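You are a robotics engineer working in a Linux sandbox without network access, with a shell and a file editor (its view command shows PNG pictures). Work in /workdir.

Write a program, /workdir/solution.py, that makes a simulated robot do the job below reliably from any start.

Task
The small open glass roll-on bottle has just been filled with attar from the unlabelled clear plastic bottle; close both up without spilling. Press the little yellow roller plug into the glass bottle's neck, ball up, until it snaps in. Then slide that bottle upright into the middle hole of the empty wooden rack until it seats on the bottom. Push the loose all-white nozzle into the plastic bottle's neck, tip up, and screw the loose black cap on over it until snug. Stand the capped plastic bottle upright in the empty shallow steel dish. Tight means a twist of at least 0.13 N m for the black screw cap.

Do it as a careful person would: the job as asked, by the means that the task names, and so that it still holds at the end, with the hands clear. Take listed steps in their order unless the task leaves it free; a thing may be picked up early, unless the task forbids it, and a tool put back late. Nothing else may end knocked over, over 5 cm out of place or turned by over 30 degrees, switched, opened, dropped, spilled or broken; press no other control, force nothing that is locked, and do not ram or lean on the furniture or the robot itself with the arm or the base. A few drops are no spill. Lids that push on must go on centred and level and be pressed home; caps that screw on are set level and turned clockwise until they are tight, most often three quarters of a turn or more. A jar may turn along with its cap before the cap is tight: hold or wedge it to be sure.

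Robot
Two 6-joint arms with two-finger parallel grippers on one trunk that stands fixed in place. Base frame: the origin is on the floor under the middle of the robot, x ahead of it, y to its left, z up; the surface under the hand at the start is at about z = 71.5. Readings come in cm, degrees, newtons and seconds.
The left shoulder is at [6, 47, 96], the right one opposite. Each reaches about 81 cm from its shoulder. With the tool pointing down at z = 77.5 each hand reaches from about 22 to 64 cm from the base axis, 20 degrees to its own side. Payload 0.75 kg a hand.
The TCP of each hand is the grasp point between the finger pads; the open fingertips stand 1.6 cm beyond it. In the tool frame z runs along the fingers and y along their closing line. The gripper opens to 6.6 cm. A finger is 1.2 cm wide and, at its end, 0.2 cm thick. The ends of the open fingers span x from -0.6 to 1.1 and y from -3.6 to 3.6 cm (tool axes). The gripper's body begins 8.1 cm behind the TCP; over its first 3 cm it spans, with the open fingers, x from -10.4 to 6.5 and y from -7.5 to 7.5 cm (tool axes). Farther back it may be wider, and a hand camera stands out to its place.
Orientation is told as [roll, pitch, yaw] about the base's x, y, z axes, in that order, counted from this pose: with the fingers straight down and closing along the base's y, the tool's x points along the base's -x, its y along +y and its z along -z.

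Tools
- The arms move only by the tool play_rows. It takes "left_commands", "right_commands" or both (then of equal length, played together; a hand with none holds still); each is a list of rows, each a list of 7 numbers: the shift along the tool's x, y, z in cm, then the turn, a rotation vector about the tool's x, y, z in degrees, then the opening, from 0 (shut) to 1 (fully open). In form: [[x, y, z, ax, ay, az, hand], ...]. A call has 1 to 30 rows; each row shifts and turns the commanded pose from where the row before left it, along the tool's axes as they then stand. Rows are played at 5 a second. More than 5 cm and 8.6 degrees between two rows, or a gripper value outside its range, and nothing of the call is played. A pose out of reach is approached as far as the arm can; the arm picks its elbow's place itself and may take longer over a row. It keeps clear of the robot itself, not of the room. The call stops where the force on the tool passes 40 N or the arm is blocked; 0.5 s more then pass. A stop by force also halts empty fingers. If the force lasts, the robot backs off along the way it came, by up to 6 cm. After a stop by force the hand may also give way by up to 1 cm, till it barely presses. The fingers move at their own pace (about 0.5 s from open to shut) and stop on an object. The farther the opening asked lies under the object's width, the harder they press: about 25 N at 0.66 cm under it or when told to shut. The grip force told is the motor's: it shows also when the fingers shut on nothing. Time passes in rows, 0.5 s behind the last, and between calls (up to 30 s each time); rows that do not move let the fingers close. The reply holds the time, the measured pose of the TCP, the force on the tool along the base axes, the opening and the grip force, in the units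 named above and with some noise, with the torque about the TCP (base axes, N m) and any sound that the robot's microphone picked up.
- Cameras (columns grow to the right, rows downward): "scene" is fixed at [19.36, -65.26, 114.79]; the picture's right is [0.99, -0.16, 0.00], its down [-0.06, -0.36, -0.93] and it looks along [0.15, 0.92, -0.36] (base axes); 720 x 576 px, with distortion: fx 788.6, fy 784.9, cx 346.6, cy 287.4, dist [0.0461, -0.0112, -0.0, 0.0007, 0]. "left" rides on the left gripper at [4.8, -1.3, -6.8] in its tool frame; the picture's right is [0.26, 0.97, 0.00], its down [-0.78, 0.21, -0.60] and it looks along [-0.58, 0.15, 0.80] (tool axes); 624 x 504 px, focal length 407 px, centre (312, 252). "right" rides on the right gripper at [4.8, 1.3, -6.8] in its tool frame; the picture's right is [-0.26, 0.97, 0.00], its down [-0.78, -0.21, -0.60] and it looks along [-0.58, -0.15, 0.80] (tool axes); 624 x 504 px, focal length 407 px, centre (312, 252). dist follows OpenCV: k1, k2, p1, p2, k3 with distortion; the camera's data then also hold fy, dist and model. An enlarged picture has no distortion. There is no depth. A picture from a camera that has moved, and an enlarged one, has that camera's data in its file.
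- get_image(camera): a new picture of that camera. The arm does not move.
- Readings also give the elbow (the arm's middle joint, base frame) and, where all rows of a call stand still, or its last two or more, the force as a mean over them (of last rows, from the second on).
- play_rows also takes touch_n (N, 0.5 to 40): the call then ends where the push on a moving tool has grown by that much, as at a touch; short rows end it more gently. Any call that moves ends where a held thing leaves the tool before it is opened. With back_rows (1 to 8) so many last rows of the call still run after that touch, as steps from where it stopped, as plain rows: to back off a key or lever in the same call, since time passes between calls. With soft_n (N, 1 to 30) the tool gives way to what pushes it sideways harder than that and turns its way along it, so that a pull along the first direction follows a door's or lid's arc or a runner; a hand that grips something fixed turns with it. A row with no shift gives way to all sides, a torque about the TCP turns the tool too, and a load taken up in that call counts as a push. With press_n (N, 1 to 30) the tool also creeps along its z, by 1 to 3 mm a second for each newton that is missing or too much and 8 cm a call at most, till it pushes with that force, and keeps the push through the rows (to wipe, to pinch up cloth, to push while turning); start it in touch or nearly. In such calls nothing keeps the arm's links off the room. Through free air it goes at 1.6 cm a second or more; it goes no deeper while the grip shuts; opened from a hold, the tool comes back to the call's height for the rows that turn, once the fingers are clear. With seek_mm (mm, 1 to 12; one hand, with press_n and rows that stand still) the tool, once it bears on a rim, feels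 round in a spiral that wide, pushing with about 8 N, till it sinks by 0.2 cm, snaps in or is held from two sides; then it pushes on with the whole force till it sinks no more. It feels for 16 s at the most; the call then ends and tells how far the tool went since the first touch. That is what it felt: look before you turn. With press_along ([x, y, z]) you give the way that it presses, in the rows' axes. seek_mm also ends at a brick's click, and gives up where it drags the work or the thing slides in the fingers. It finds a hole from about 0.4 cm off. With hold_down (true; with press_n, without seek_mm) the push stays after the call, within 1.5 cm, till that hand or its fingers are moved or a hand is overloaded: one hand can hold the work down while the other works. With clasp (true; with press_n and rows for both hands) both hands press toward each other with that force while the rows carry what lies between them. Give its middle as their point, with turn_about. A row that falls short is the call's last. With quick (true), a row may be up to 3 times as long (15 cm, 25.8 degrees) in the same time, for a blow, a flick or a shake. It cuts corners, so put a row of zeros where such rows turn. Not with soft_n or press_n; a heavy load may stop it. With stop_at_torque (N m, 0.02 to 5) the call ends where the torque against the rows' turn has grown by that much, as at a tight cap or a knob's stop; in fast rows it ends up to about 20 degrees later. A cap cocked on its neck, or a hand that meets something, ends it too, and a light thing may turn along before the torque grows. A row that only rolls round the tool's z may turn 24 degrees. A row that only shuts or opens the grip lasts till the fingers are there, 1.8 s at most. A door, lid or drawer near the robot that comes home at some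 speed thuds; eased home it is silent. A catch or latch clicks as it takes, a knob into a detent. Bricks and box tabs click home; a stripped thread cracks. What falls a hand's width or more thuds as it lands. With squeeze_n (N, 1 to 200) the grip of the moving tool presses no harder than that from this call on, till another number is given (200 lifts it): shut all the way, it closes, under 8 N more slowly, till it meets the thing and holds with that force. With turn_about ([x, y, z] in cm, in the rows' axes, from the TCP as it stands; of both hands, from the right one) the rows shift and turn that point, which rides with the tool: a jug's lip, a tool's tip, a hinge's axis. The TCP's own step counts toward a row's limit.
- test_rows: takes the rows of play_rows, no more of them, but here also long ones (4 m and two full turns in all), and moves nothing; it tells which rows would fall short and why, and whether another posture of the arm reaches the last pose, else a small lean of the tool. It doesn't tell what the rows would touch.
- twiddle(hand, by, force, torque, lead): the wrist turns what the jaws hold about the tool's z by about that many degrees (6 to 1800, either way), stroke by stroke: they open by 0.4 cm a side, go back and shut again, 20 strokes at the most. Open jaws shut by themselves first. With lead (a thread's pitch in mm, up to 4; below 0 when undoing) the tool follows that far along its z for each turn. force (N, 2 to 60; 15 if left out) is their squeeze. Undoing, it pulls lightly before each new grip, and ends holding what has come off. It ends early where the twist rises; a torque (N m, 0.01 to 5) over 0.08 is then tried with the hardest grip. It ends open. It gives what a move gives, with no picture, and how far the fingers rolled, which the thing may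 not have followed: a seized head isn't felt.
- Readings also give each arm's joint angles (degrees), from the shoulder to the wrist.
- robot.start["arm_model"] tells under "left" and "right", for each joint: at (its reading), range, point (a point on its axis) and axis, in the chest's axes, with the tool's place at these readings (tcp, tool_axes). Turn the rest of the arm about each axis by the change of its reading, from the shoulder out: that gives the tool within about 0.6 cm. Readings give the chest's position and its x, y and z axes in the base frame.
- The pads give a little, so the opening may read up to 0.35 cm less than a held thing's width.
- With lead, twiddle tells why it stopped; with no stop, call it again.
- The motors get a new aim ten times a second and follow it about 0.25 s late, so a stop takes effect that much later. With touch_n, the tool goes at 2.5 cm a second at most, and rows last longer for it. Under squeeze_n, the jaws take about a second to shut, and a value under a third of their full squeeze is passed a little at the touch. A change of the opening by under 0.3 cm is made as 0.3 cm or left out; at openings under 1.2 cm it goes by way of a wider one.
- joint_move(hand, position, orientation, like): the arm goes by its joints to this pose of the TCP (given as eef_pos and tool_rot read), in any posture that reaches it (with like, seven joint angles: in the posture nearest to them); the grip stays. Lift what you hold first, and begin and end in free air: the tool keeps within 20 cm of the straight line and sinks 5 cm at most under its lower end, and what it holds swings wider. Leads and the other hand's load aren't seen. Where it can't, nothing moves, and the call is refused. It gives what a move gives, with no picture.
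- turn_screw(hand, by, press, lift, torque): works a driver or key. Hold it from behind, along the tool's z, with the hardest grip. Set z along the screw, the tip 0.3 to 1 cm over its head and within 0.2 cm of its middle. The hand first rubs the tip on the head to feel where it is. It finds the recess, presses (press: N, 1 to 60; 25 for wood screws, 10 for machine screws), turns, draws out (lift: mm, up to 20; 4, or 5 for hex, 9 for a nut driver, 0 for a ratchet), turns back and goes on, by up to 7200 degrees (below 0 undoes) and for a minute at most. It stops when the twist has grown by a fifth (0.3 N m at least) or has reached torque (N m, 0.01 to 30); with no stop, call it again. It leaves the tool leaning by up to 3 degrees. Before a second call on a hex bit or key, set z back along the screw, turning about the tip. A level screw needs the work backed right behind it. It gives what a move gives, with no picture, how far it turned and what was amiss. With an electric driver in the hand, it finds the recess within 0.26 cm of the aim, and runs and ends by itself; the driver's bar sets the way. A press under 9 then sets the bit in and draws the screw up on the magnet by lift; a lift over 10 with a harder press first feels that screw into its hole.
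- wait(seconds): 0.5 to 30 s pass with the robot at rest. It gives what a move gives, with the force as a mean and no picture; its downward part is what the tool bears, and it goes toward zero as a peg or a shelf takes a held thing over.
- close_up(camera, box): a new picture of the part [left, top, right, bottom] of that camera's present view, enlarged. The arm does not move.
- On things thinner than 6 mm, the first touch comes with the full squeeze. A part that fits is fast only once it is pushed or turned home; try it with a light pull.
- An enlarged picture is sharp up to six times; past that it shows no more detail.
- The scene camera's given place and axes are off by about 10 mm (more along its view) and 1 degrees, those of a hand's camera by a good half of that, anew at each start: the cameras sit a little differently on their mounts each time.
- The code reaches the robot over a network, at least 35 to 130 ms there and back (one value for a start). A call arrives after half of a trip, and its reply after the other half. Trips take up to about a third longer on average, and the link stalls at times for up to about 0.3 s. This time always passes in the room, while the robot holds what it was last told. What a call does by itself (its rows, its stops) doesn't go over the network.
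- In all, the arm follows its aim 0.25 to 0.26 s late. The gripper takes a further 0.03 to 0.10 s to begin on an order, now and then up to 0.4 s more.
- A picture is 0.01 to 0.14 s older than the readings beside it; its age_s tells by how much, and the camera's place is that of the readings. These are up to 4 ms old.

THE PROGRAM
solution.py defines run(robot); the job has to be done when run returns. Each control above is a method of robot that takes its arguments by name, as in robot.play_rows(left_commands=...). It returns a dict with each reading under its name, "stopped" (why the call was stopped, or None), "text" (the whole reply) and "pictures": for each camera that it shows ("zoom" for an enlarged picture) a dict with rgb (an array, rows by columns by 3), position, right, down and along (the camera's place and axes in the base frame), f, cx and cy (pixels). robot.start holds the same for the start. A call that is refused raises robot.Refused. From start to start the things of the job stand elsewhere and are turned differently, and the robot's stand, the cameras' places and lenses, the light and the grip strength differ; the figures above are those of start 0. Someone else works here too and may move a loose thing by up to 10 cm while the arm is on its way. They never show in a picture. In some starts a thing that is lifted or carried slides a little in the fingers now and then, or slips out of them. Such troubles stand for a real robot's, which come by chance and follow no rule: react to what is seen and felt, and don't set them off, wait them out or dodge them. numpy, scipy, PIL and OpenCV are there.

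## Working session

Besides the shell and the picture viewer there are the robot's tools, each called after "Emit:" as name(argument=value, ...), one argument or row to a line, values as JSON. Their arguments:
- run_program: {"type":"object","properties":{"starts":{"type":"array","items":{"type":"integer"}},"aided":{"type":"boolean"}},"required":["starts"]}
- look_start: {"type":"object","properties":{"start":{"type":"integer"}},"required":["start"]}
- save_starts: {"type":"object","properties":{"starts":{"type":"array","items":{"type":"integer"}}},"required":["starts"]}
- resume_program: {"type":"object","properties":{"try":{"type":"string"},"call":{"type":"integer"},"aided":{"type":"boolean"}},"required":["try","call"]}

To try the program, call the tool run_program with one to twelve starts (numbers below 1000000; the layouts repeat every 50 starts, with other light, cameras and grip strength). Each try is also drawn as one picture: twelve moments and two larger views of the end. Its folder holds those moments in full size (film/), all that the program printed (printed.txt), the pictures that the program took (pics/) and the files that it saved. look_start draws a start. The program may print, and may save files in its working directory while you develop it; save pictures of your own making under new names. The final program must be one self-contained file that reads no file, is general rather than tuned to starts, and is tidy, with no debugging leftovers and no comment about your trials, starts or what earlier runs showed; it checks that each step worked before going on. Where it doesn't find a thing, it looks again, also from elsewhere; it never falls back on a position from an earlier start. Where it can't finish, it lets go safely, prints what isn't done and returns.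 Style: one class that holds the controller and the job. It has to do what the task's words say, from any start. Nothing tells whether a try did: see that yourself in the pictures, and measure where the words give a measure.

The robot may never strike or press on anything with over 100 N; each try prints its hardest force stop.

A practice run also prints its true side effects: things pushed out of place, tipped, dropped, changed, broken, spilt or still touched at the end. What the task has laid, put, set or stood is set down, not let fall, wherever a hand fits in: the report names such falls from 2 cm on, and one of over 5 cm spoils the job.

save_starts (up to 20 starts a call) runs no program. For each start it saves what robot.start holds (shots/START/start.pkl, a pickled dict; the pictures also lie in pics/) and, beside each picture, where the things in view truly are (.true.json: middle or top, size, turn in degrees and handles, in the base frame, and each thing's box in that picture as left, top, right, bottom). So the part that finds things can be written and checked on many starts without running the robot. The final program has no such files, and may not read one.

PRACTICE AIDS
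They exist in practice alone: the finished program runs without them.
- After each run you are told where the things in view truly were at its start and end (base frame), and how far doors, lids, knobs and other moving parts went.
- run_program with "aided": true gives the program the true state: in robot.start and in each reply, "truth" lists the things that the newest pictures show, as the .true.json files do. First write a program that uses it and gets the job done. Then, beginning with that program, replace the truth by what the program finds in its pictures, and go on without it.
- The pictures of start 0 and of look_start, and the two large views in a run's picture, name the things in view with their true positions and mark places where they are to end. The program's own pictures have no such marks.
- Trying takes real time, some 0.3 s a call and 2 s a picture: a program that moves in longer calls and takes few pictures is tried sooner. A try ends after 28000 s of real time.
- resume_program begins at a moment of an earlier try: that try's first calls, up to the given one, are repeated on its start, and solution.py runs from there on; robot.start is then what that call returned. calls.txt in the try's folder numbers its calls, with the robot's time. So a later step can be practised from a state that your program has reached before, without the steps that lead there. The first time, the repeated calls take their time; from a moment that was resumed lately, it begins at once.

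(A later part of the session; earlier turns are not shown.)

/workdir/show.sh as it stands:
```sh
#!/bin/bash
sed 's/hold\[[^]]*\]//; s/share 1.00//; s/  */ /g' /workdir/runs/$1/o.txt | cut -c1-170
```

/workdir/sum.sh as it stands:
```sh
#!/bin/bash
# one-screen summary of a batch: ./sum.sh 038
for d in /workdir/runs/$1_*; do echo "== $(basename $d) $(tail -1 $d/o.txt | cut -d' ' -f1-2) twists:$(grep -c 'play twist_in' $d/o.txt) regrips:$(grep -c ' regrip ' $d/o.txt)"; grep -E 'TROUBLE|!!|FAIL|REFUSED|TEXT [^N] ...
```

Emit:
run_program(
  starts=[200,203,208,209,214,217,216,228],
  aided=true,
)

```text
start 200: the program ran to its end; ended at 519 s after 450 calls; force stops 0; side effects: none; picture: runs/039_start200/film.png
truly, at the start (base frame, cm): roller plug middle [43.0, 11.0, 72.3], turned -90.0 degrees; roll-on bottle middle [44.4, 16.1, 74.8], turned 35.0 degrees; third rack hole top [53.0, 11.0, 72.3], turned -90.0 degrees; plain plastic bottle middle [30.7, 6.2, 76.1], turned 74.0 degrees; steel drip dish middle [49.5, -6.0, 72.4], turned -90.0 degrees; white nozzle middle [38.0, 15.0, 72.6], turned -90.0 degrees; felt pen middle [56.4, 26.1, 71.9], turned 8.0 degrees; bottle rack middle [53.0, 11.0, 73.0], turned -90.0 degrees; syringe plunger middle [63.4, 25.4, 72.4], slid to -0.0 (shut 0.0, open 5.8); syringe middle [63.5, 27.2, 72.4], turned -96.0 degrees; black screw cap middle [38.0, -11.0, 72.8], turned -90.0 degrees; gold cap middle [55.0, 50.2, 73.0], turned -90.0 degrees; gold cap middle [57.5, 51.0, 73.0], turned -90.0 degrees; gold cap middle [56.0, 53.1, 73.0], turned -90.0 degrees; gold cap middle [60.0, 50.2, 73.0], turned -90.0 degrees; steel cap dish middle [57.5, 51.0, 72.3], turned -90.0 degrees
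truly, at the end (base frame, cm): roller plug middle [52.9, 11.0, 78.9], turned 156.0 degrees; roll-on bottle middle [52.9, 11.0, 75.6], turned 36.0 degrees; third rack hole top [53.0, 11.0, 72.3], turned -90.0 degrees; plain plastic bottle middle [49.6, -6.2, 76.5], turned -83.0 degrees; steel drip dish middle [49.5, -6.0, 72.4], turned -90.0 degrees; tester card middle [36.0, -50.0, 71.5], turned -90.0 degrees; gold cap middle [55.0, 50.2, 73.0], turned -90.0 degrees; gold cap middle [56.0, 53.1, 73.0], turned -90.0 degrees; gold cap middle [57.5, 51.0, 73.0], turned -90.0 degrees; steel cap dish middle [57.5, 51.0, 72.3], turned -90.0 degrees; kitchen scale tare button middle [54.9, -61.0, 73.4], slid to -0.0 (shut 0.0, open 0.2); gold cap middle [59.0, 53.1, 73.0], turned -90.0 degrees; gold cap middle [60.0, 50.2, 73.0], turned -90.0 degrees; small glass beaker middle [59.0, -28.0, 74.4], turned -90.0 degrees; sponge middle [61.0, -39.5, 72.8]; felt pen middle [56.4, 26.1, 71.9], turned 8.0 degrees
truly, parts that move: syringe plunger slides from 0 (shut) to 58 (open) mm: -0 at the start, -0 to -0 on the way, -0 at the end; kitchen scale tare button slides from 0 (shut) to 2 (open) mm: -0 at the start, -0 to -0 on the way, -0 at the end

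start 203: the program ran to its end; ended at 632 s after 455 calls; force stops 0; side effects: none; picture: runs/039_start203/film.png
truly, at the start (base frame, cm): roller plug middle [38.0, 6.0, 72.3], turned -90.0 degrees; roll-on bottle middle [29.1, -11.7, 74.8], turned -118.0 degrees; third rack hole top [48.0, 6.0, 72.3], turned -90.0 degrees; plain plastic bottle middle [30.0, 0.8, 76.1], turned -68.0 degrees; steel drip dish middle [44.5, -11.0, 72.4], turned -90.0 degrees; white nozzle middle [33.0, 10.0, 72.6], turned -90.0 degrees; black screw cap middle [33.0, -16.0, 72.8], turned -90.0 degrees; bottle rack middle [48.0, 6.0, 73.0], turned -90.0 degrees; small glass beaker middle [54.0, -33.0, 74.4], turned -90.0 degrees; tester card middle [53.0, -19.0, 71.5], turned -95.0 degrees; felt pen middle [51.4, 21.1, 71.9], turned 8.0 degrees; syringe plunger middle [58.4, 20.3, 72.4], slid to -0.0 (shut 0.0, open 5.8); syringe middle [58.6, 22.2, 72.4], turned -96.0 degrees; small steel funnel middle [64.0, -28.5, 73.5], turned -90.0 degrees; sponge middle [56.0, -44.5, 72.8]
truly, at the end (base frame, cm): roll-on bottle middle [35.4, 1.3, 74.8], turned -42.0 degrees; third rack hole top [48.0, 6.0, 72.3], turned -90.0 degrees; plain plastic bottle middle [30.0, 0.8, 76.1], turned -68.0 degrees; steel drip dish middle [44.5, -11.0, 72.4], turned -90.0 degrees; tester card middle [31.0, -55.0, 71.5], turned -90.0 degrees; small glass beaker middle [54.0, -33.0, 74.4], turned -90.0 degrees; black screw cap middle [33.0, -16.0, 72.8], turned -90.0 degrees; sponge middle [56.0, -44.5, 72.8]; kitchen scale tare button middle [49.9, -66.0, 73.4], slid to -0.0 (shut 0.0, open 0.2); felt pen middle [51.4, 21.1, 71.9], turned 8.0 degrees; white nozzle middle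 [33.0, 10.0, 72.6], turned -90.0 degrees; tester card middle [53.0, -19.0, 71.5], turned -95.0 degrees; kitchen scale middle [58.5, -60.5, 72.4], turned -90.0 degrees; syringe middle [58.6, 22.2, 72.4], turned -96.0 degrees; small steel funnel middle [64.0, -28.5, 73.5], turned -90.0 degrees; syringe plunger middle [58.4, 20.3, 72.4], slid to -0.0 (shut 0.0, open 5.8)
truly, parts that move: syringe plunger slides from 0 (shut) to 58 (open) mm: -0 at the start, -0 to -0 on the way, -0 at the end; kitchen scale tare button slides from 0 (shut) to 2 (open) mm: -0 at the start, -0 to -0 on the way, -0 at the end; atomiser button slides from 0 (shut) to 6 (open) mm: -0 at the start, -0 to -0 on the way, -0 at the end
Trouble: the left hand was stopped on its way.
Trouble: the plug isn't to be seen.
Trouble: the plug isn't to be seen.
Trouble: the plug isn't where it was.
Trouble: the plug isn't to be seen.
Not done: pressing the roller plug in, racking the glass bottle, pressing the nozzle in, screwing the cap on, tightening the cap, standing the bottle in the dish.

start 208: the program ran to its end; ended at 955 s after 798 calls; force stops 0; side effects: rack was pushed out of place; picture: runs/039_start208/film.png
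truly, at the start (base frame, cm): roller plug middle [48.0, 11.0, 72.3], turned -90.0 degrees; roll-on bottle middle [35.5, 8.8, 74.8], turned -27.0 degrees; third rack hole top [58.0, 11.0, 72.3], turned -90.0 degrees; plain plastic bottle middle [31.8, -7.1, 76.1], turned -168.0 degrees; steel drip dish middle [54.5, -6.0, 72.4], turned -90.0 degrees; white nozzle middle [43.0, 15.0, 72.6], turned -90.0 degrees; black screw cap middle [43.0, -11.0, 72.8], turned -90.0 degrees; bottle rack middle [58.0, 11.0, 73.0], turned -90.0 degrees; felt pen middle [61.4, 26.1, 71.9], turned 8.0 degrees
truly, at the end (base frame, cm): roller plug middle [49.3, 10.6, 78.9], turned -58.0 degrees; roll-on bottle middle [49.3, 10.6, 75.6], turned -23.0 degrees; third rack hole top [49.2, 10.5, 72.3], turned -100.0 degrees; plain plastic bottle middle [31.8, -7.1, 76.1], turned -168.0 degrees; steel drip dish middle [54.5, -6.0, 72.4], turned -90.0 degrees; tester card middle [41.0, -50.0, 71.5], turned -90.0 degrees; white nozzle middle [43.0, 15.0, 72.6], turned -90.0 degrees; black screw cap middle [43.0, -11.0, 72.8], turned -90.0 degrees; kitchen scale tare button middle [59.9, -61.0, 73.4], slid to -0.0 (shut 0.0, open 0.2); small glass beaker middle [64.0, -28.0, 74.4], turned -90.0 degrees; felt pen middle [61.4, 26.1, 71.9], turned 8.0 degrees
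truly, parts that move: syringe plunger slides from 0 (shut) to 58 (open) mm: -0 at the start, -0 to -0 on the way, -0 at the end; kitchen scale tare button slides from 0 (shut) to 2 (open) mm: -0 at the start, -0 to -0 on the way, -0 at the end
Trouble: the glass bottle doesn't go into the rack.
Trouble: the glass bottle doesn't go into the rack.
Trouble: the plastic bottle can't be brought to a place that suits.
Trouble: the plastic bottle can't be brought to a place that suits.
Trouble: the plastic bottle can't be brought to a place that suits.
Trouble: the plastic bottle can't be brought to a place that suits.
Trouble: the plastic bottle can't be brought to a place that suits.
Not done: pressing the nozzle in, screwing the cap on, tightening the cap, standing the bottle in the dish.

start 209: the program ran to its end; ended at 619 s after 537 calls; force stops 0; side effects: none; picture: runs/039_start209/film.png
truly, at the start (base frame, cm): roller plug middle [43.0, 6.0, 72.3], turned -90.0 degrees; roll-on bottle middle [30.9, -7.5, 74.8], turned 120.0 degrees; third rack hole top [53.0, 6.0, 72.3], turned -90.0 degrees; plain plastic bottle middle [35.1, -1.5, 76.1], turned -76.0 degrees; steel drip dish middle [48.9, -13.4, 72.4], turned 172.0 degrees; white nozzle middle [38.0, 10.0, 72.6], turned -90.0 degrees; black screw cap middle [38.0, -16.0, 72.8], turned -90.0 degrees; bottle rack middle [53.0, 6.0, 73.0], turned -90.0 degrees
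truly, at the end (base frame, cm): roller plug middle [53.0, 6.0, 78.9], turned 31.0 degrees; roll-on bottle middle [53.0, 6.0, 75.6], turned 137.0 degrees; third rack hole top [53.0, 6.0, 72.3], turned -90.0 degrees; plain plastic bottle middle [49.0, -13.3, 76.5], turned 132.0 degrees; steel drip dish middle [48.9, -13.4, 72.4], turned 172.0 degrees; tester card middle [36.0, -55.0, 71.5], turned -90.0 degrees; gold cap middle [55.0, 45.2, 73.0], turned -90.0 degrees; gold cap middle [56.0, 48.1, 73.0], turned -90.0 degrees; black screw cap middle [49.0, -13.3, 81.2], turned -172.0 degrees; small glass beaker middle [59.0, -33.0, 74.4], turned -90.0 degrees; sponge middle [61.0, -44.5, 72.8]; kitchen scale tare button middle [54.9, -66.0, 73.4], slid to -0.0 (shut 0.0, open 0.2); felt pen middle [56.4, 21.1, 71.9], turned 8.0 degrees
truly, parts that move: syringe plunger slides from 0 (shut) to 58 (open) mm: -0 at the start, -0 to -0 on the way, -0 at the end; kitchen scale tare button slides from 0 (shut) to 2 (open) mm: -0 at the start, -0 to -0 on the way, -0 at the end

start 214: the program ran to its end; ended at 479 s after 416 calls; force stops 0; side effects: none; picture: runs/039_start214/film.png
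truly, at the start (base frame, cm): roller plug middle [43.0, 16.0, 72.3], turned -90.0 degrees; roll-on bottle middle [44.2, 9.2, 74.8], turned -35.0 degrees; third rack hole top [53.0, 16.0, 72.3], turned -90.0 degrees; plain plastic bottle middle [27.7, -3.0, 76.1], turned 100.0 degrees; steel drip dish middle [49.5, -1.0, 72.4], turned -90.0 degrees; black screw cap middle [38.0, -6.0, 72.8], turned -90.0 degrees; white nozzle middle [38.0, 20.0, 72.6], turned -90.0 degrees; bottle rack middle [53.0, 16.0, 73.0], turned -90.0 degrees; felt pen middle [56.4, 31.1, 71.9], turned 8.0 degrees; tester card middle [58.0, -9.0, 71.5], turned -95.0 degrees; syringe plunger middle [63.4, 30.3, 72.4], slid to -0.0 (shut 0.0, open 5.8); small glass beaker middle [59.0, -23.0, 74.4], turned -90.0 degrees; syringe middle [63.6, 32.2, 72.4], turned -96.0 degrees
truly, at the end (base frame, cm): roller plug middle [53.0, 16.1, 78.9], turned -84.0 degrees; roll-on bottle middle [53.0, 16.1, 75.6], turned -24.0 degrees; third rack hole top [53.0, 16.0, 72.3], turned -90.0 degrees; plain plastic bottle middle [49.6, -0.9, 76.5], turned -53.0 degrees; steel drip dish middle [49.5, -1.0, 72.4], turned -90.0 degrees; tester card middle [36.0, -45.0, 71.5], turned -90.0 degrees; kitchen scale tare button middle [54.9, -56.0, 73.4], slid to -0.0 (shut 0.0, open 0.2); felt pen middle [56.4, 31.1, 71.9], turned 8.0 degrees; sponge middle [61.0, -34.5, 72.8]; small glass beaker middle [59.0, -23.0, 74.4], turned -90.0 degrees; bottle rack middle [53.0, 16.0, 73.0], turned -90.0 degrees; kitchen scale middle [63.5, -50.5, 72.4], turned -90.0 degrees; syringe middle [63.6, 32.2, 72.4], turned -96.0 degrees
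truly, parts that move: syringe plunger slides from 0 (shut) to 58 (open) mm: -0 at the start, -0 to -0 on the way, -0 at the end; kitchen scale tare button slides from 0 (shut) to 2 (open) mm: -0 at the start, -0 to -0 on the way, -0 at the end

start 217: the program ran to its end; ended at 519 s after 462 calls; force stops 0; side effects: none; picture: runs/039_start217/film.png
truly, at the start (base frame, cm): roller plug middle [43.0, 16.0, 72.3], turned -90.0 degrees; roll-on bottle middle [29.3, 0.2, 74.8], turned -18.0 degrees; third rack hole top [53.0, 16.0, 72.3], turned -90.0 degrees; plain plastic bottle middle [40.3, 8.7, 76.1], turned -171.0 degrees; steel drip dish middle [49.5, -1.0, 72.4], turned -90.0 degrees; black screw cap middle [38.0, -6.0, 72.8], turned -90.0 degrees; white nozzle middle [38.0, 20.0, 72.6], turned -90.0 degrees; bottle rack middle [53.0, 16.0, 73.0], turned -90.0 degrees; tester card middle [58.0, -9.0, 71.5], turned -95.0 degrees; small glass beaker middle [59.0, -23.0, 74.4], turned -90.0 degrees; felt pen middle [56.4, 31.1, 71.9], turned 8.0 degrees; syringe plunger middle [63.4, 30.3, 72.4], slid to -0.0 (shut 0.0, open 5.8); syringe middle [63.6, 32.2, 72.4], turned -96.0 degrees
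truly, at the end (base frame, cm): roller plug middle [53.0, 16.1, 78.9], turned -46.0 degrees; roll-on bottle middle [53.0, 16.1, 75.6], turned 7.0 degrees; third rack hole top [52.9, 16.1, 72.3], turned -90.0 degrees; plain plastic bottle middle [49.5, -0.9, 76.5], turned 15.0 degrees; steel drip dish middle [49.5, -1.0, 72.4], turned -90.0 degrees; tester card middle [36.0, -45.0, 71.5], turned -90.0 degrees; kitchen scale tare button middle [54.9, -56.0, 73.4], slid to -0.0 (shut 0.0, open 0.2); felt pen middle [56.4, 31.1, 71.9], turned 8.0 degrees; sponge middle [61.0, -34.5, 72.8]; small glass beaker middle [59.0, -23.0, 74.4], turned -90.0 degrees; bottle rack middle [52.9, 16.1, 73.0], turned -90.0 degrees; kitchen scale middle [63.5, -50.5, 72.4], turned -90.0 degrees; syringe middle [63.6, 32.2, 72.4], turned -96.0 degrees
truly, parts that move: syringe plunger slides from 0 (shut) to 58 (open) mm: -0 at the start, -0 to -0 on the way, -0 at the end; kitchen scale tare button slides from 0 (shut) to 2 (open) mm: -0 at the start, -0 to -0 on the way, -0 at the end

start 216: the program ran to its end; ended at 617 s after 430 calls; force stops 0; side effects: none; picture: runs/039_start216/film.png
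truly, at the start (base frame, cm): roller plug middle [38.0, 11.0, 72.3], turned -90.0 degrees; roll-on bottle middle [20.6, -2.3, 74.8], turned 57.0 degrees; third rack hole top [48.0, 11.0, 72.3], turned -90.0 degrees; plain plastic bottle middle [26.4, 6.7, 76.1], turned -23.0 degrees; steel drip dish middle [43.6, -16.5, 72.4], turned 74.0 degrees; felt pen middle [51.4, 26.1, 71.9], turned 8.0 degrees; white nozzle middle [33.0, 15.0, 72.6], turned -90.0 degrees; bottle rack middle [48.0, 11.0, 73.0], turned -90.0 degrees; syringe plunger middle [58.4, 25.3, 72.4], slid to -0.0 (shut 0.0, open 5.8); syringe middle [58.6, 27.2, 72.4], turned -96.0 degrees; black screw cap middle [33.0, -11.0, 72.8], turned -90.0 degrees; gold cap middle [50.0, 50.2, 73.0], turned -90.0 degrees; gold cap middle [52.5, 51.0, 73.0], turned -90.0 degrees; gold cap middle [55.0, 50.2, 73.0], turned -90.0 degrees; steel cap dish middle [52.5, 51.0, 72.3], turned -90.0 degrees; gold cap middle [51.0, 53.1, 73.0], turned -90.0 degrees
truly, at the end (base frame, cm): roller plug middle [38.0, 11.0, 72.3], turned -90.0 degrees; roll-on bottle middle [20.6, -2.3, 74.8], turned 57.0 degrees; third rack hole top [48.0, 11.0, 72.3], turned -90.0 degrees; plain plastic bottle middle [26.4, 6.7, 76.1], turned -23.0 degrees; steel drip dish middle [43.6, -16.5, 72.4], turned 74.0 degrees; tester card middle [31.0, -50.0, 71.5], turned -90.0 degrees; white nozzle middle [33.0, 15.0, 72.6], turned -90.0 degrees; sponge middle [56.0, -39.5, 72.8]; small glass beaker middle [54.0, -28.0, 74.4], turned -90.0 degrees; felt pen middle [51.4, 26.1, 71.9], turned 8.0 degrees; black screw cap middle [33.0, -11.0, 72.8], turned -90.0 degrees; kitchen scale middle [58.5, -55.5, 72.4], turned -90.0 degrees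; bottle rack middle [48.0, 11.0, 73.0], turned -90.0 degrees
truly, parts that move: syringe plunger slides from 0 (shut) to 58 (open) mm: -0 at the start, -0 to -0 on the way, -0 at the end
Trouble: the glass bottle isn't where it was.
Trouble: the glass bottle isn't where it was.
Trouble: the glass bottle isn't to be seen.
Trouble: the glass bottle isn't where it was.
Trouble: the glass bottle isn't where it was.
Not done: pressing the roller plug in, racking the glass bottle, pressing the nozzle in, screwing the cap on, tightening the cap, standing the bottle in the dish.

start 228: the program ran to its end; ended at 735 s after 566 calls; force stops 0; side effects: rack was pushed out of place; picture: runs/039_start228/film.png
truly, at the start (base frame, cm): roller plug middle [43.0, 6.0, 72.3], turned -90.0 degrees; roll-on bottle middle [37.8, -2.9, 74.8], turned -152.0 degrees; third rack hole top [53.0, 6.0, 72.3], turned -90.0 degrees; plain plastic bottle middle [45.5, -1.5, 76.1], turned -119.0 degrees; steel drip dish middle [49.5, -11.0, 72.4], turned -90.0 degrees; white nozzle middle [38.0, 10.0, 72.6], turned -90.0 degrees; black screw cap middle [38.0, -16.0, 72.8], turned -90.0 degrees; bottle rack middle [53.0, 6.0, 73.0], turned -90.0 degrees; felt pen middle [56.4, 21.1, 71.9], turned 8.0 degrees; syringe plunger middle [63.4, 20.3, 72.4], slid to -0.0 (shut 0.0, open 5.8); syringe middle [63.6, 22.2, 72.4], turned -96.0 degrees; tester card middle [58.0, -19.0, 71.5], turned -95.0 degrees; small glass beaker middle [59.0, -33.0, 74.4], turned -90.0 degrees; gold cap middle [56.0, 48.1, 73.0], turned -90.0 degrees; steel cap dish middle [57.5, 46.0, 72.3], turned -90.0 degrees
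truly, at the end (base frame, cm): roller plug middle [34.3, 0.5, 78.1], turned 169.0 degrees; roll-on bottle middle [34.3, 0.5, 74.8], turned -130.0 degrees; third rack hole top [46.2, 4.6, 72.3], turned -67.0 degrees; plain plastic bottle middle [43.7, -2.1, 76.1], turned -128.0 degrees; steel drip dish middle [49.5, -11.0, 72.4], turned -90.0 degrees; tester card middle [36.0, -55.0, 71.5], turned -90.0 degrees; black screw cap middle [38.0, -16.0, 72.8], turned -90.0 degrees; small glass beaker middle [59.0, -33.0, 74.4], turned -90.0 degrees; sponge middle [61.0, -44.5, 72.8]; white nozzle middle [38.0, 10.0, 72.6], turned -90.0 degrees
truly, parts that move: syringe plunger slides from 0 (shut) to 58 (open) mm: -0 at the start, -0 to -0 on the way, -0 at the end; kitchen scale tare button slides from 0 (shut) to 2 (open) mm: -0 at the start, -0 to -0 on the way, -0 at the end
Trouble: the glass bottle doesn't go into the rack.
Trouble: the plastic bottle isn't to be seen.
Trouble: the plastic bottle isn't to be seen.
Trouble: the plastic bottle isn't to be seen.
Trouble: the plastic bottle isn't to be seen.
Not done: racking the glass bottle, pressing the nozzle in, screwing the cap on, tightening the cap, standing the bottle in the dish.
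```

```bash
cd /workdir && ./sum.sh 039 7
```

```text
== 039_start200 #450 t519 twists:4 regrips:1
== 039_start203 #455 t632 twists:0 regrips:0
#132 t177 TEXT stopped in row 18 (left hand): the held thing left the tool; the commanded pose is now the measured one 
#132 t177 TROUBLE plug_glass the left hand was stopped on its way move:653 < travel:710 < haul:983 < enter:1033 < press_in:1065 < plug_glass:1131
#213 t282 TROUBLE survey the plug isn't to be seen survey:776
#291 t392 TROUBLE survey the plug isn't to be seen survey:776
#374 t517 TROUBLE plug_glass the plug isn't where it was measure:823 < pick:928 < press_in:1063 < plug_glass:1131
#453 t619 TROUBLE survey the plug isn't to be seen survey:776
== 039_start208 #798 t955 twists:2 regrips:0
#210 t225 TROUBLE rack_glass the glass bottle doesn't go into the rack rack_glass:1141
#342 t384 TROUBLE rack_glass the glass bottle doesn't go into the rack rack_glass:1141
#344 t389 !!MOVED rack [57.9 11. 73. ] rack[49.2, 10.6, 73.0]/0 [ 28.03 -41.87 96.42] [34.91 8.97 79.45]
#500 t562 TROUBLE fit_nozzle the plastic bottle can't be brought to a place that suits bring:1014 < fit_nozzle:1151
#574 t656 TROUBLE fit_nozzle the plastic bottle can't be brought to a place that suits bring:1014 < fit_nozzle:1151
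#648 t753 TROUBLE fit_nozzle the plastic bottle can't be brought to a place that suits bring:1014 < fit_nozzle:1151
#722 t851 TROUBLE fit_nozzle the plastic bottle can't be brought to a place that suits bring:1014 < fit_nozzle:1151
== 039_start209 #537 t619 twists:12 regrips:1
== 039_start214 #416 t479 twists:7 regrips:1
== 039_start216 #430 t617 twists:0 regrips:0
#88 t124 TROUBLE plug_glass the glass bottle isn't where it was measure:823 < pick:930 < bring:1010 < plug_glass:1130
#175 t249 TROUBLE plug_glass the glass bottle isn't where it was measure:823 < pick:930 < bring:1010 < plug_glass:1130
#252 t351 TROUBLE survey the glass bottle isn't to be seen survey:776
#340 t485 TROUBLE plug_glass the glass bottle isn't where it was measure:823 < pick:930 < bring:1010 < plug_glass:1130
#427 t610 TROUBLE plug_glass the glass bottle isn't where it was measure:823 < pick:930 < bring:1010 < plug_glass:1130
== 039_start217 #462 t519 twists:5 regrips:1
== 039_start228 #566 t735 twists:6 regrips:0
#186 t233 !!SLID plug 0.27 [33.99 0.32 77.23] plug[34.1, 0.7, 78.2]/1 w0.90 F[0.5, -0.4, 13.5] Mz0.05
#243 t290 TROUBLE rack_glass the glass bottle doesn't go into the rack rack_glass:1141
#245 t294 !!MOVED rack [53. 6. 73.] rack[46.2, 4.6, 73.0]/0 [ 28.15 -41.91 96.63] [34.09 0.37 79.63]
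#330 t407 TROUBLE survey the plastic bottle isn't to be seen survey:776
#408 t514 TROUBLE survey the plastic bottle isn't to be seen survey:776
#486 t621 TROUBLE survey the plastic bottle isn't to be seen survey:776
#564 t728 TROUBLE survey the plastic bottle isn't to be seen survey:776
```

```bash
cd /workdir && ./show.sh 039_start208 | sed -n '/rack_glass/,/survey/p' | cut -c1-150 | head -34; ./show.sh 039_start228 | sed -n '/rack_glass/,/survey/p' | cut -c1-150 | tail -22
```

```text
#150 t171 rack_glass
#156 t177 rack [0. 0. 0.] [5] rack[58.0, 11.0, 73.0]/0
#156 t177 pick left glass bottle yaw-83/lean25
#161 t182 measure glass bottle [34.88 9.14 71.5 ] moved [-0.24 0.44 0. ] fit 0.79 share 0.65 glas[35.2, 9.2, 74.8]/0
#164 t184 measure glass bottle [34.9 9.13 71.5 ] moved [ 0.02 -0.01 0. ] fit 0.78 glas[35.2, 9.2, 74.8]/0
#166 t187 play settle [34.84 9.13 76.38] w3.67 F[2.3, -2.4, -0.6] Mz-0.04
#166 t187 /settle True [34.84 9.13 76.38] w3.67 F[2.3, -2.4, -0.6] Mz-0.04
#177 t196 play settle [34.95 9.2 75.47] w3.67 F[3.8, -2.5, -2.1] Mz0.02
#179 t197 play settle [34.89 9.18 75.47] w3.67 F[1.9, -1.9, -3.0] Mz0.05
#179 t197 /settle True [34.89 9.18 75.47] w3.67 F[1.9, -1.9, -3.0] Mz0.05
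#181 t199 /take [34.88 9.13 71.5 ] glas[35.3, 9.2, 74.8]/0 w1.73 F[-1.2, 0.5, 0.4] Mz0.05
#181 t199 haul left [57.67 10.74 71.5 ] yaw-35/lean25 4.30
#188 t208 play settle [57.58 10.68 75.6 ] glas[58.0, 10.9, 78.9]/0 w1.73 F[-2.7, 1.4, -0.8] Mz-0.05
#189 t209 play settle [57.58 10.68 75.61] glas[58.0, 10.9, 78.9]/0 w1.73 F[-1.9, 1.3, -1.6] Mz-0.07
#189 t209 /settle False [57.58 10.68 75.61] glas[58.0, 10.9, 78.9]/0 w1.73 F[-1.9, 1.3, -1.6] Mz-0.07
#194 t213 play settle [57.71 10.77 74.87] glas[58.1, 11.0, 78.1]/0 w1.73 F[-12.8, 9.4, -0.1] Mz0.01
#203 t220 play settle [57.65 10.66 74.79] glas[58.0, 10.9, 78.0]/0 w1.73 F[-0.9, 0.7, -4.0] Mz0.01
#205 t222 play settle [57.59 10.7 74.8 ] glas[58.0, 10.9, 78.0]/0 w1.73 F[-1.9, 1.4, -3.5] Mz0.08
#205 t222 /settle False [57.59 10.7 74.8 ] glas[58.0, 10.9, 78.0]/0 w1.73 F[-1.9, 1.4, -3.5] Mz0.08
#210 t225 play settle [57.9 10.58 74.64] glas[58.2, 10.8, 77.9]/1 w1.73 F[-7.6, 5.3, 1.3] Mz0.03
#210 t225 /settle False [57.9 10.58 74.64] glas[58.2, 10.8, 77.9]/1 w1.73 F[-7.6, 5.3, 1.3] Mz0.03
#210 t225 TROUBLE rack_glass the glass bottle doesn't go into the rack rack_glass:1141
#210 t225 clear_hands
#210 t225 haul left [34.9 9.13 71.5 ] yaw-83/lean25 1.20
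#213 t232 set_down left [34.9 9.13 71.5 ] yaw-83/lean25
#215 t234 play lower [34.92 9.04 71.46] glas[35.4, 9.1, 74.8]/1 w1.72 F[-5.0, 4.3, 7.8] Mz-0.06
#216 t234 play let_go [34.92 9.03 71.47] glas[35.4, 9.1, 74.8]/1 w1.72 F[4.8, -4.0, -1.5] Mz0.04
#218 t237 /release [34.89 9.27 80.3 ] w3.72 F[-0.2, -1.2, -9.2] Mz0.08
#219 t239 survey
#297 t338 rack_glass
#302 t346 rack [0. 0. 0.] [5] rack[57.9, 11.0, 73.0]/0
#302 t346 pick left glass bottle yaw-83/lean25
#307 t351 measure glass bottle [34.97 9.01 71.5 ] moved [-0.06 0.08 0. ] fit 0.78 glas[35.3, 9.1, 74.8]/0
#310 t354 measure glass bottle [34.98 8.99 71.5 ] moved [ 0. -0.02 0. ] fit 0.79 glas[35.3, 9.1, 74.8]/0
#206 t254 /settle True [33.96 0.28 76.34] w3.68 F[-2.7, 6.8, -1.8] Mz0.06
#210 t258 play settle [34.04 0.39 75.39] w3.68 F[2.8, -3.6, -2.7] Mz0.05
#220 t266 play settle [34.03 0.23 75.53] w3.68 F[-3.0, 6.1, 0.1] Mz0.09
#220 t266 /settle True [34.03 0.23 75.53] w3.68 F[-3.0, 6.1, 0.1] Mz0.09
#222 t268 /take [34.01 0.25 71.5 ] glas[34.1, 0.6, 74.9]/0 w1.70 F[-2.4, 5.6, 0.1] Mz-0.05
#222 t268 haul left [52.92 5.45 71.5 ] yaw-42/lean25 4.30
#227 t276 play settle [52.85 5.56 75.62] glas[53.0, 6.0, 78.9]/0 w1.70 F[6.9, -6.5, -1.9] Mz0.03
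#230 t278 play settle [52.91 5.33 75.63] glas[53.0, 5.9, 78.9]/0 w1.70 F[6.8, -7.6, -0.6] Mz-0.05
#230 t278 /settle False [52.91 5.33 75.63] glas[53.0, 5.9, 78.9]/0 w1.70 F[6.8, -7.6, -0.6] Mz-0.05
#238 t285 play settle [52.95 5.45 74.75] glas[53.0, 6.0, 78.1]/0 w1.70 F[4.3, -3.8, -1.6] Mz0.00
#238 t285 /settle True [52.95 5.45 74.75] glas[53.0, 6.0, 78.1]/0 w1.70 F[4.3, -3.8, -1.6] Mz0.00
#243 t290 play settle [53. 5.39 74.56] glas[53.1, 5.9, 77.9]/2 w1.70 F[4.4, -4.2, 3.7] Mz0.05
#243 t290 /settle False [53. 5.39 74.56] glas[53.1, 5.9, 77.9]/2 w1.70 F[4.4, -4.2, 3.7] Mz0.05
#243 t290 TROUBLE rack_glass the glass bottle doesn't go into the rack rack_glass:1141
#243 t290 clear_hands
#243 t290 haul left [33.99 0.23 71.5 ] yaw-59/lean25 1.20
#245 t294 !!MOVED rack [53. 6. 73.] rack[46.2, 4.6, 73.0]/0 [ 28.15 -41.91 96.63] [34.09 0.37 79.63]
#246 t295 set_down left [33.99 0.23 71.5 ] yaw-59/lean25
#248 t298 play lower [34.04 0.3 71.49] glas[34.1, 0.6, 74.9]/4 w1.66 F[-8.4, 14.7, 6.7] Mz0.01
#249 t298 play let_go [34.05 0.39 71.5 ] glas[34.2, 0.6, 74.9]/3 w1.66 F[0.9, -1.4, -1.4] Mz0.02
#251 t301 /release [34.01 0.29 80.31] w3.68 F[-0.5, 0.7, -10.0] Mz0.05
#252 t303 survey
```

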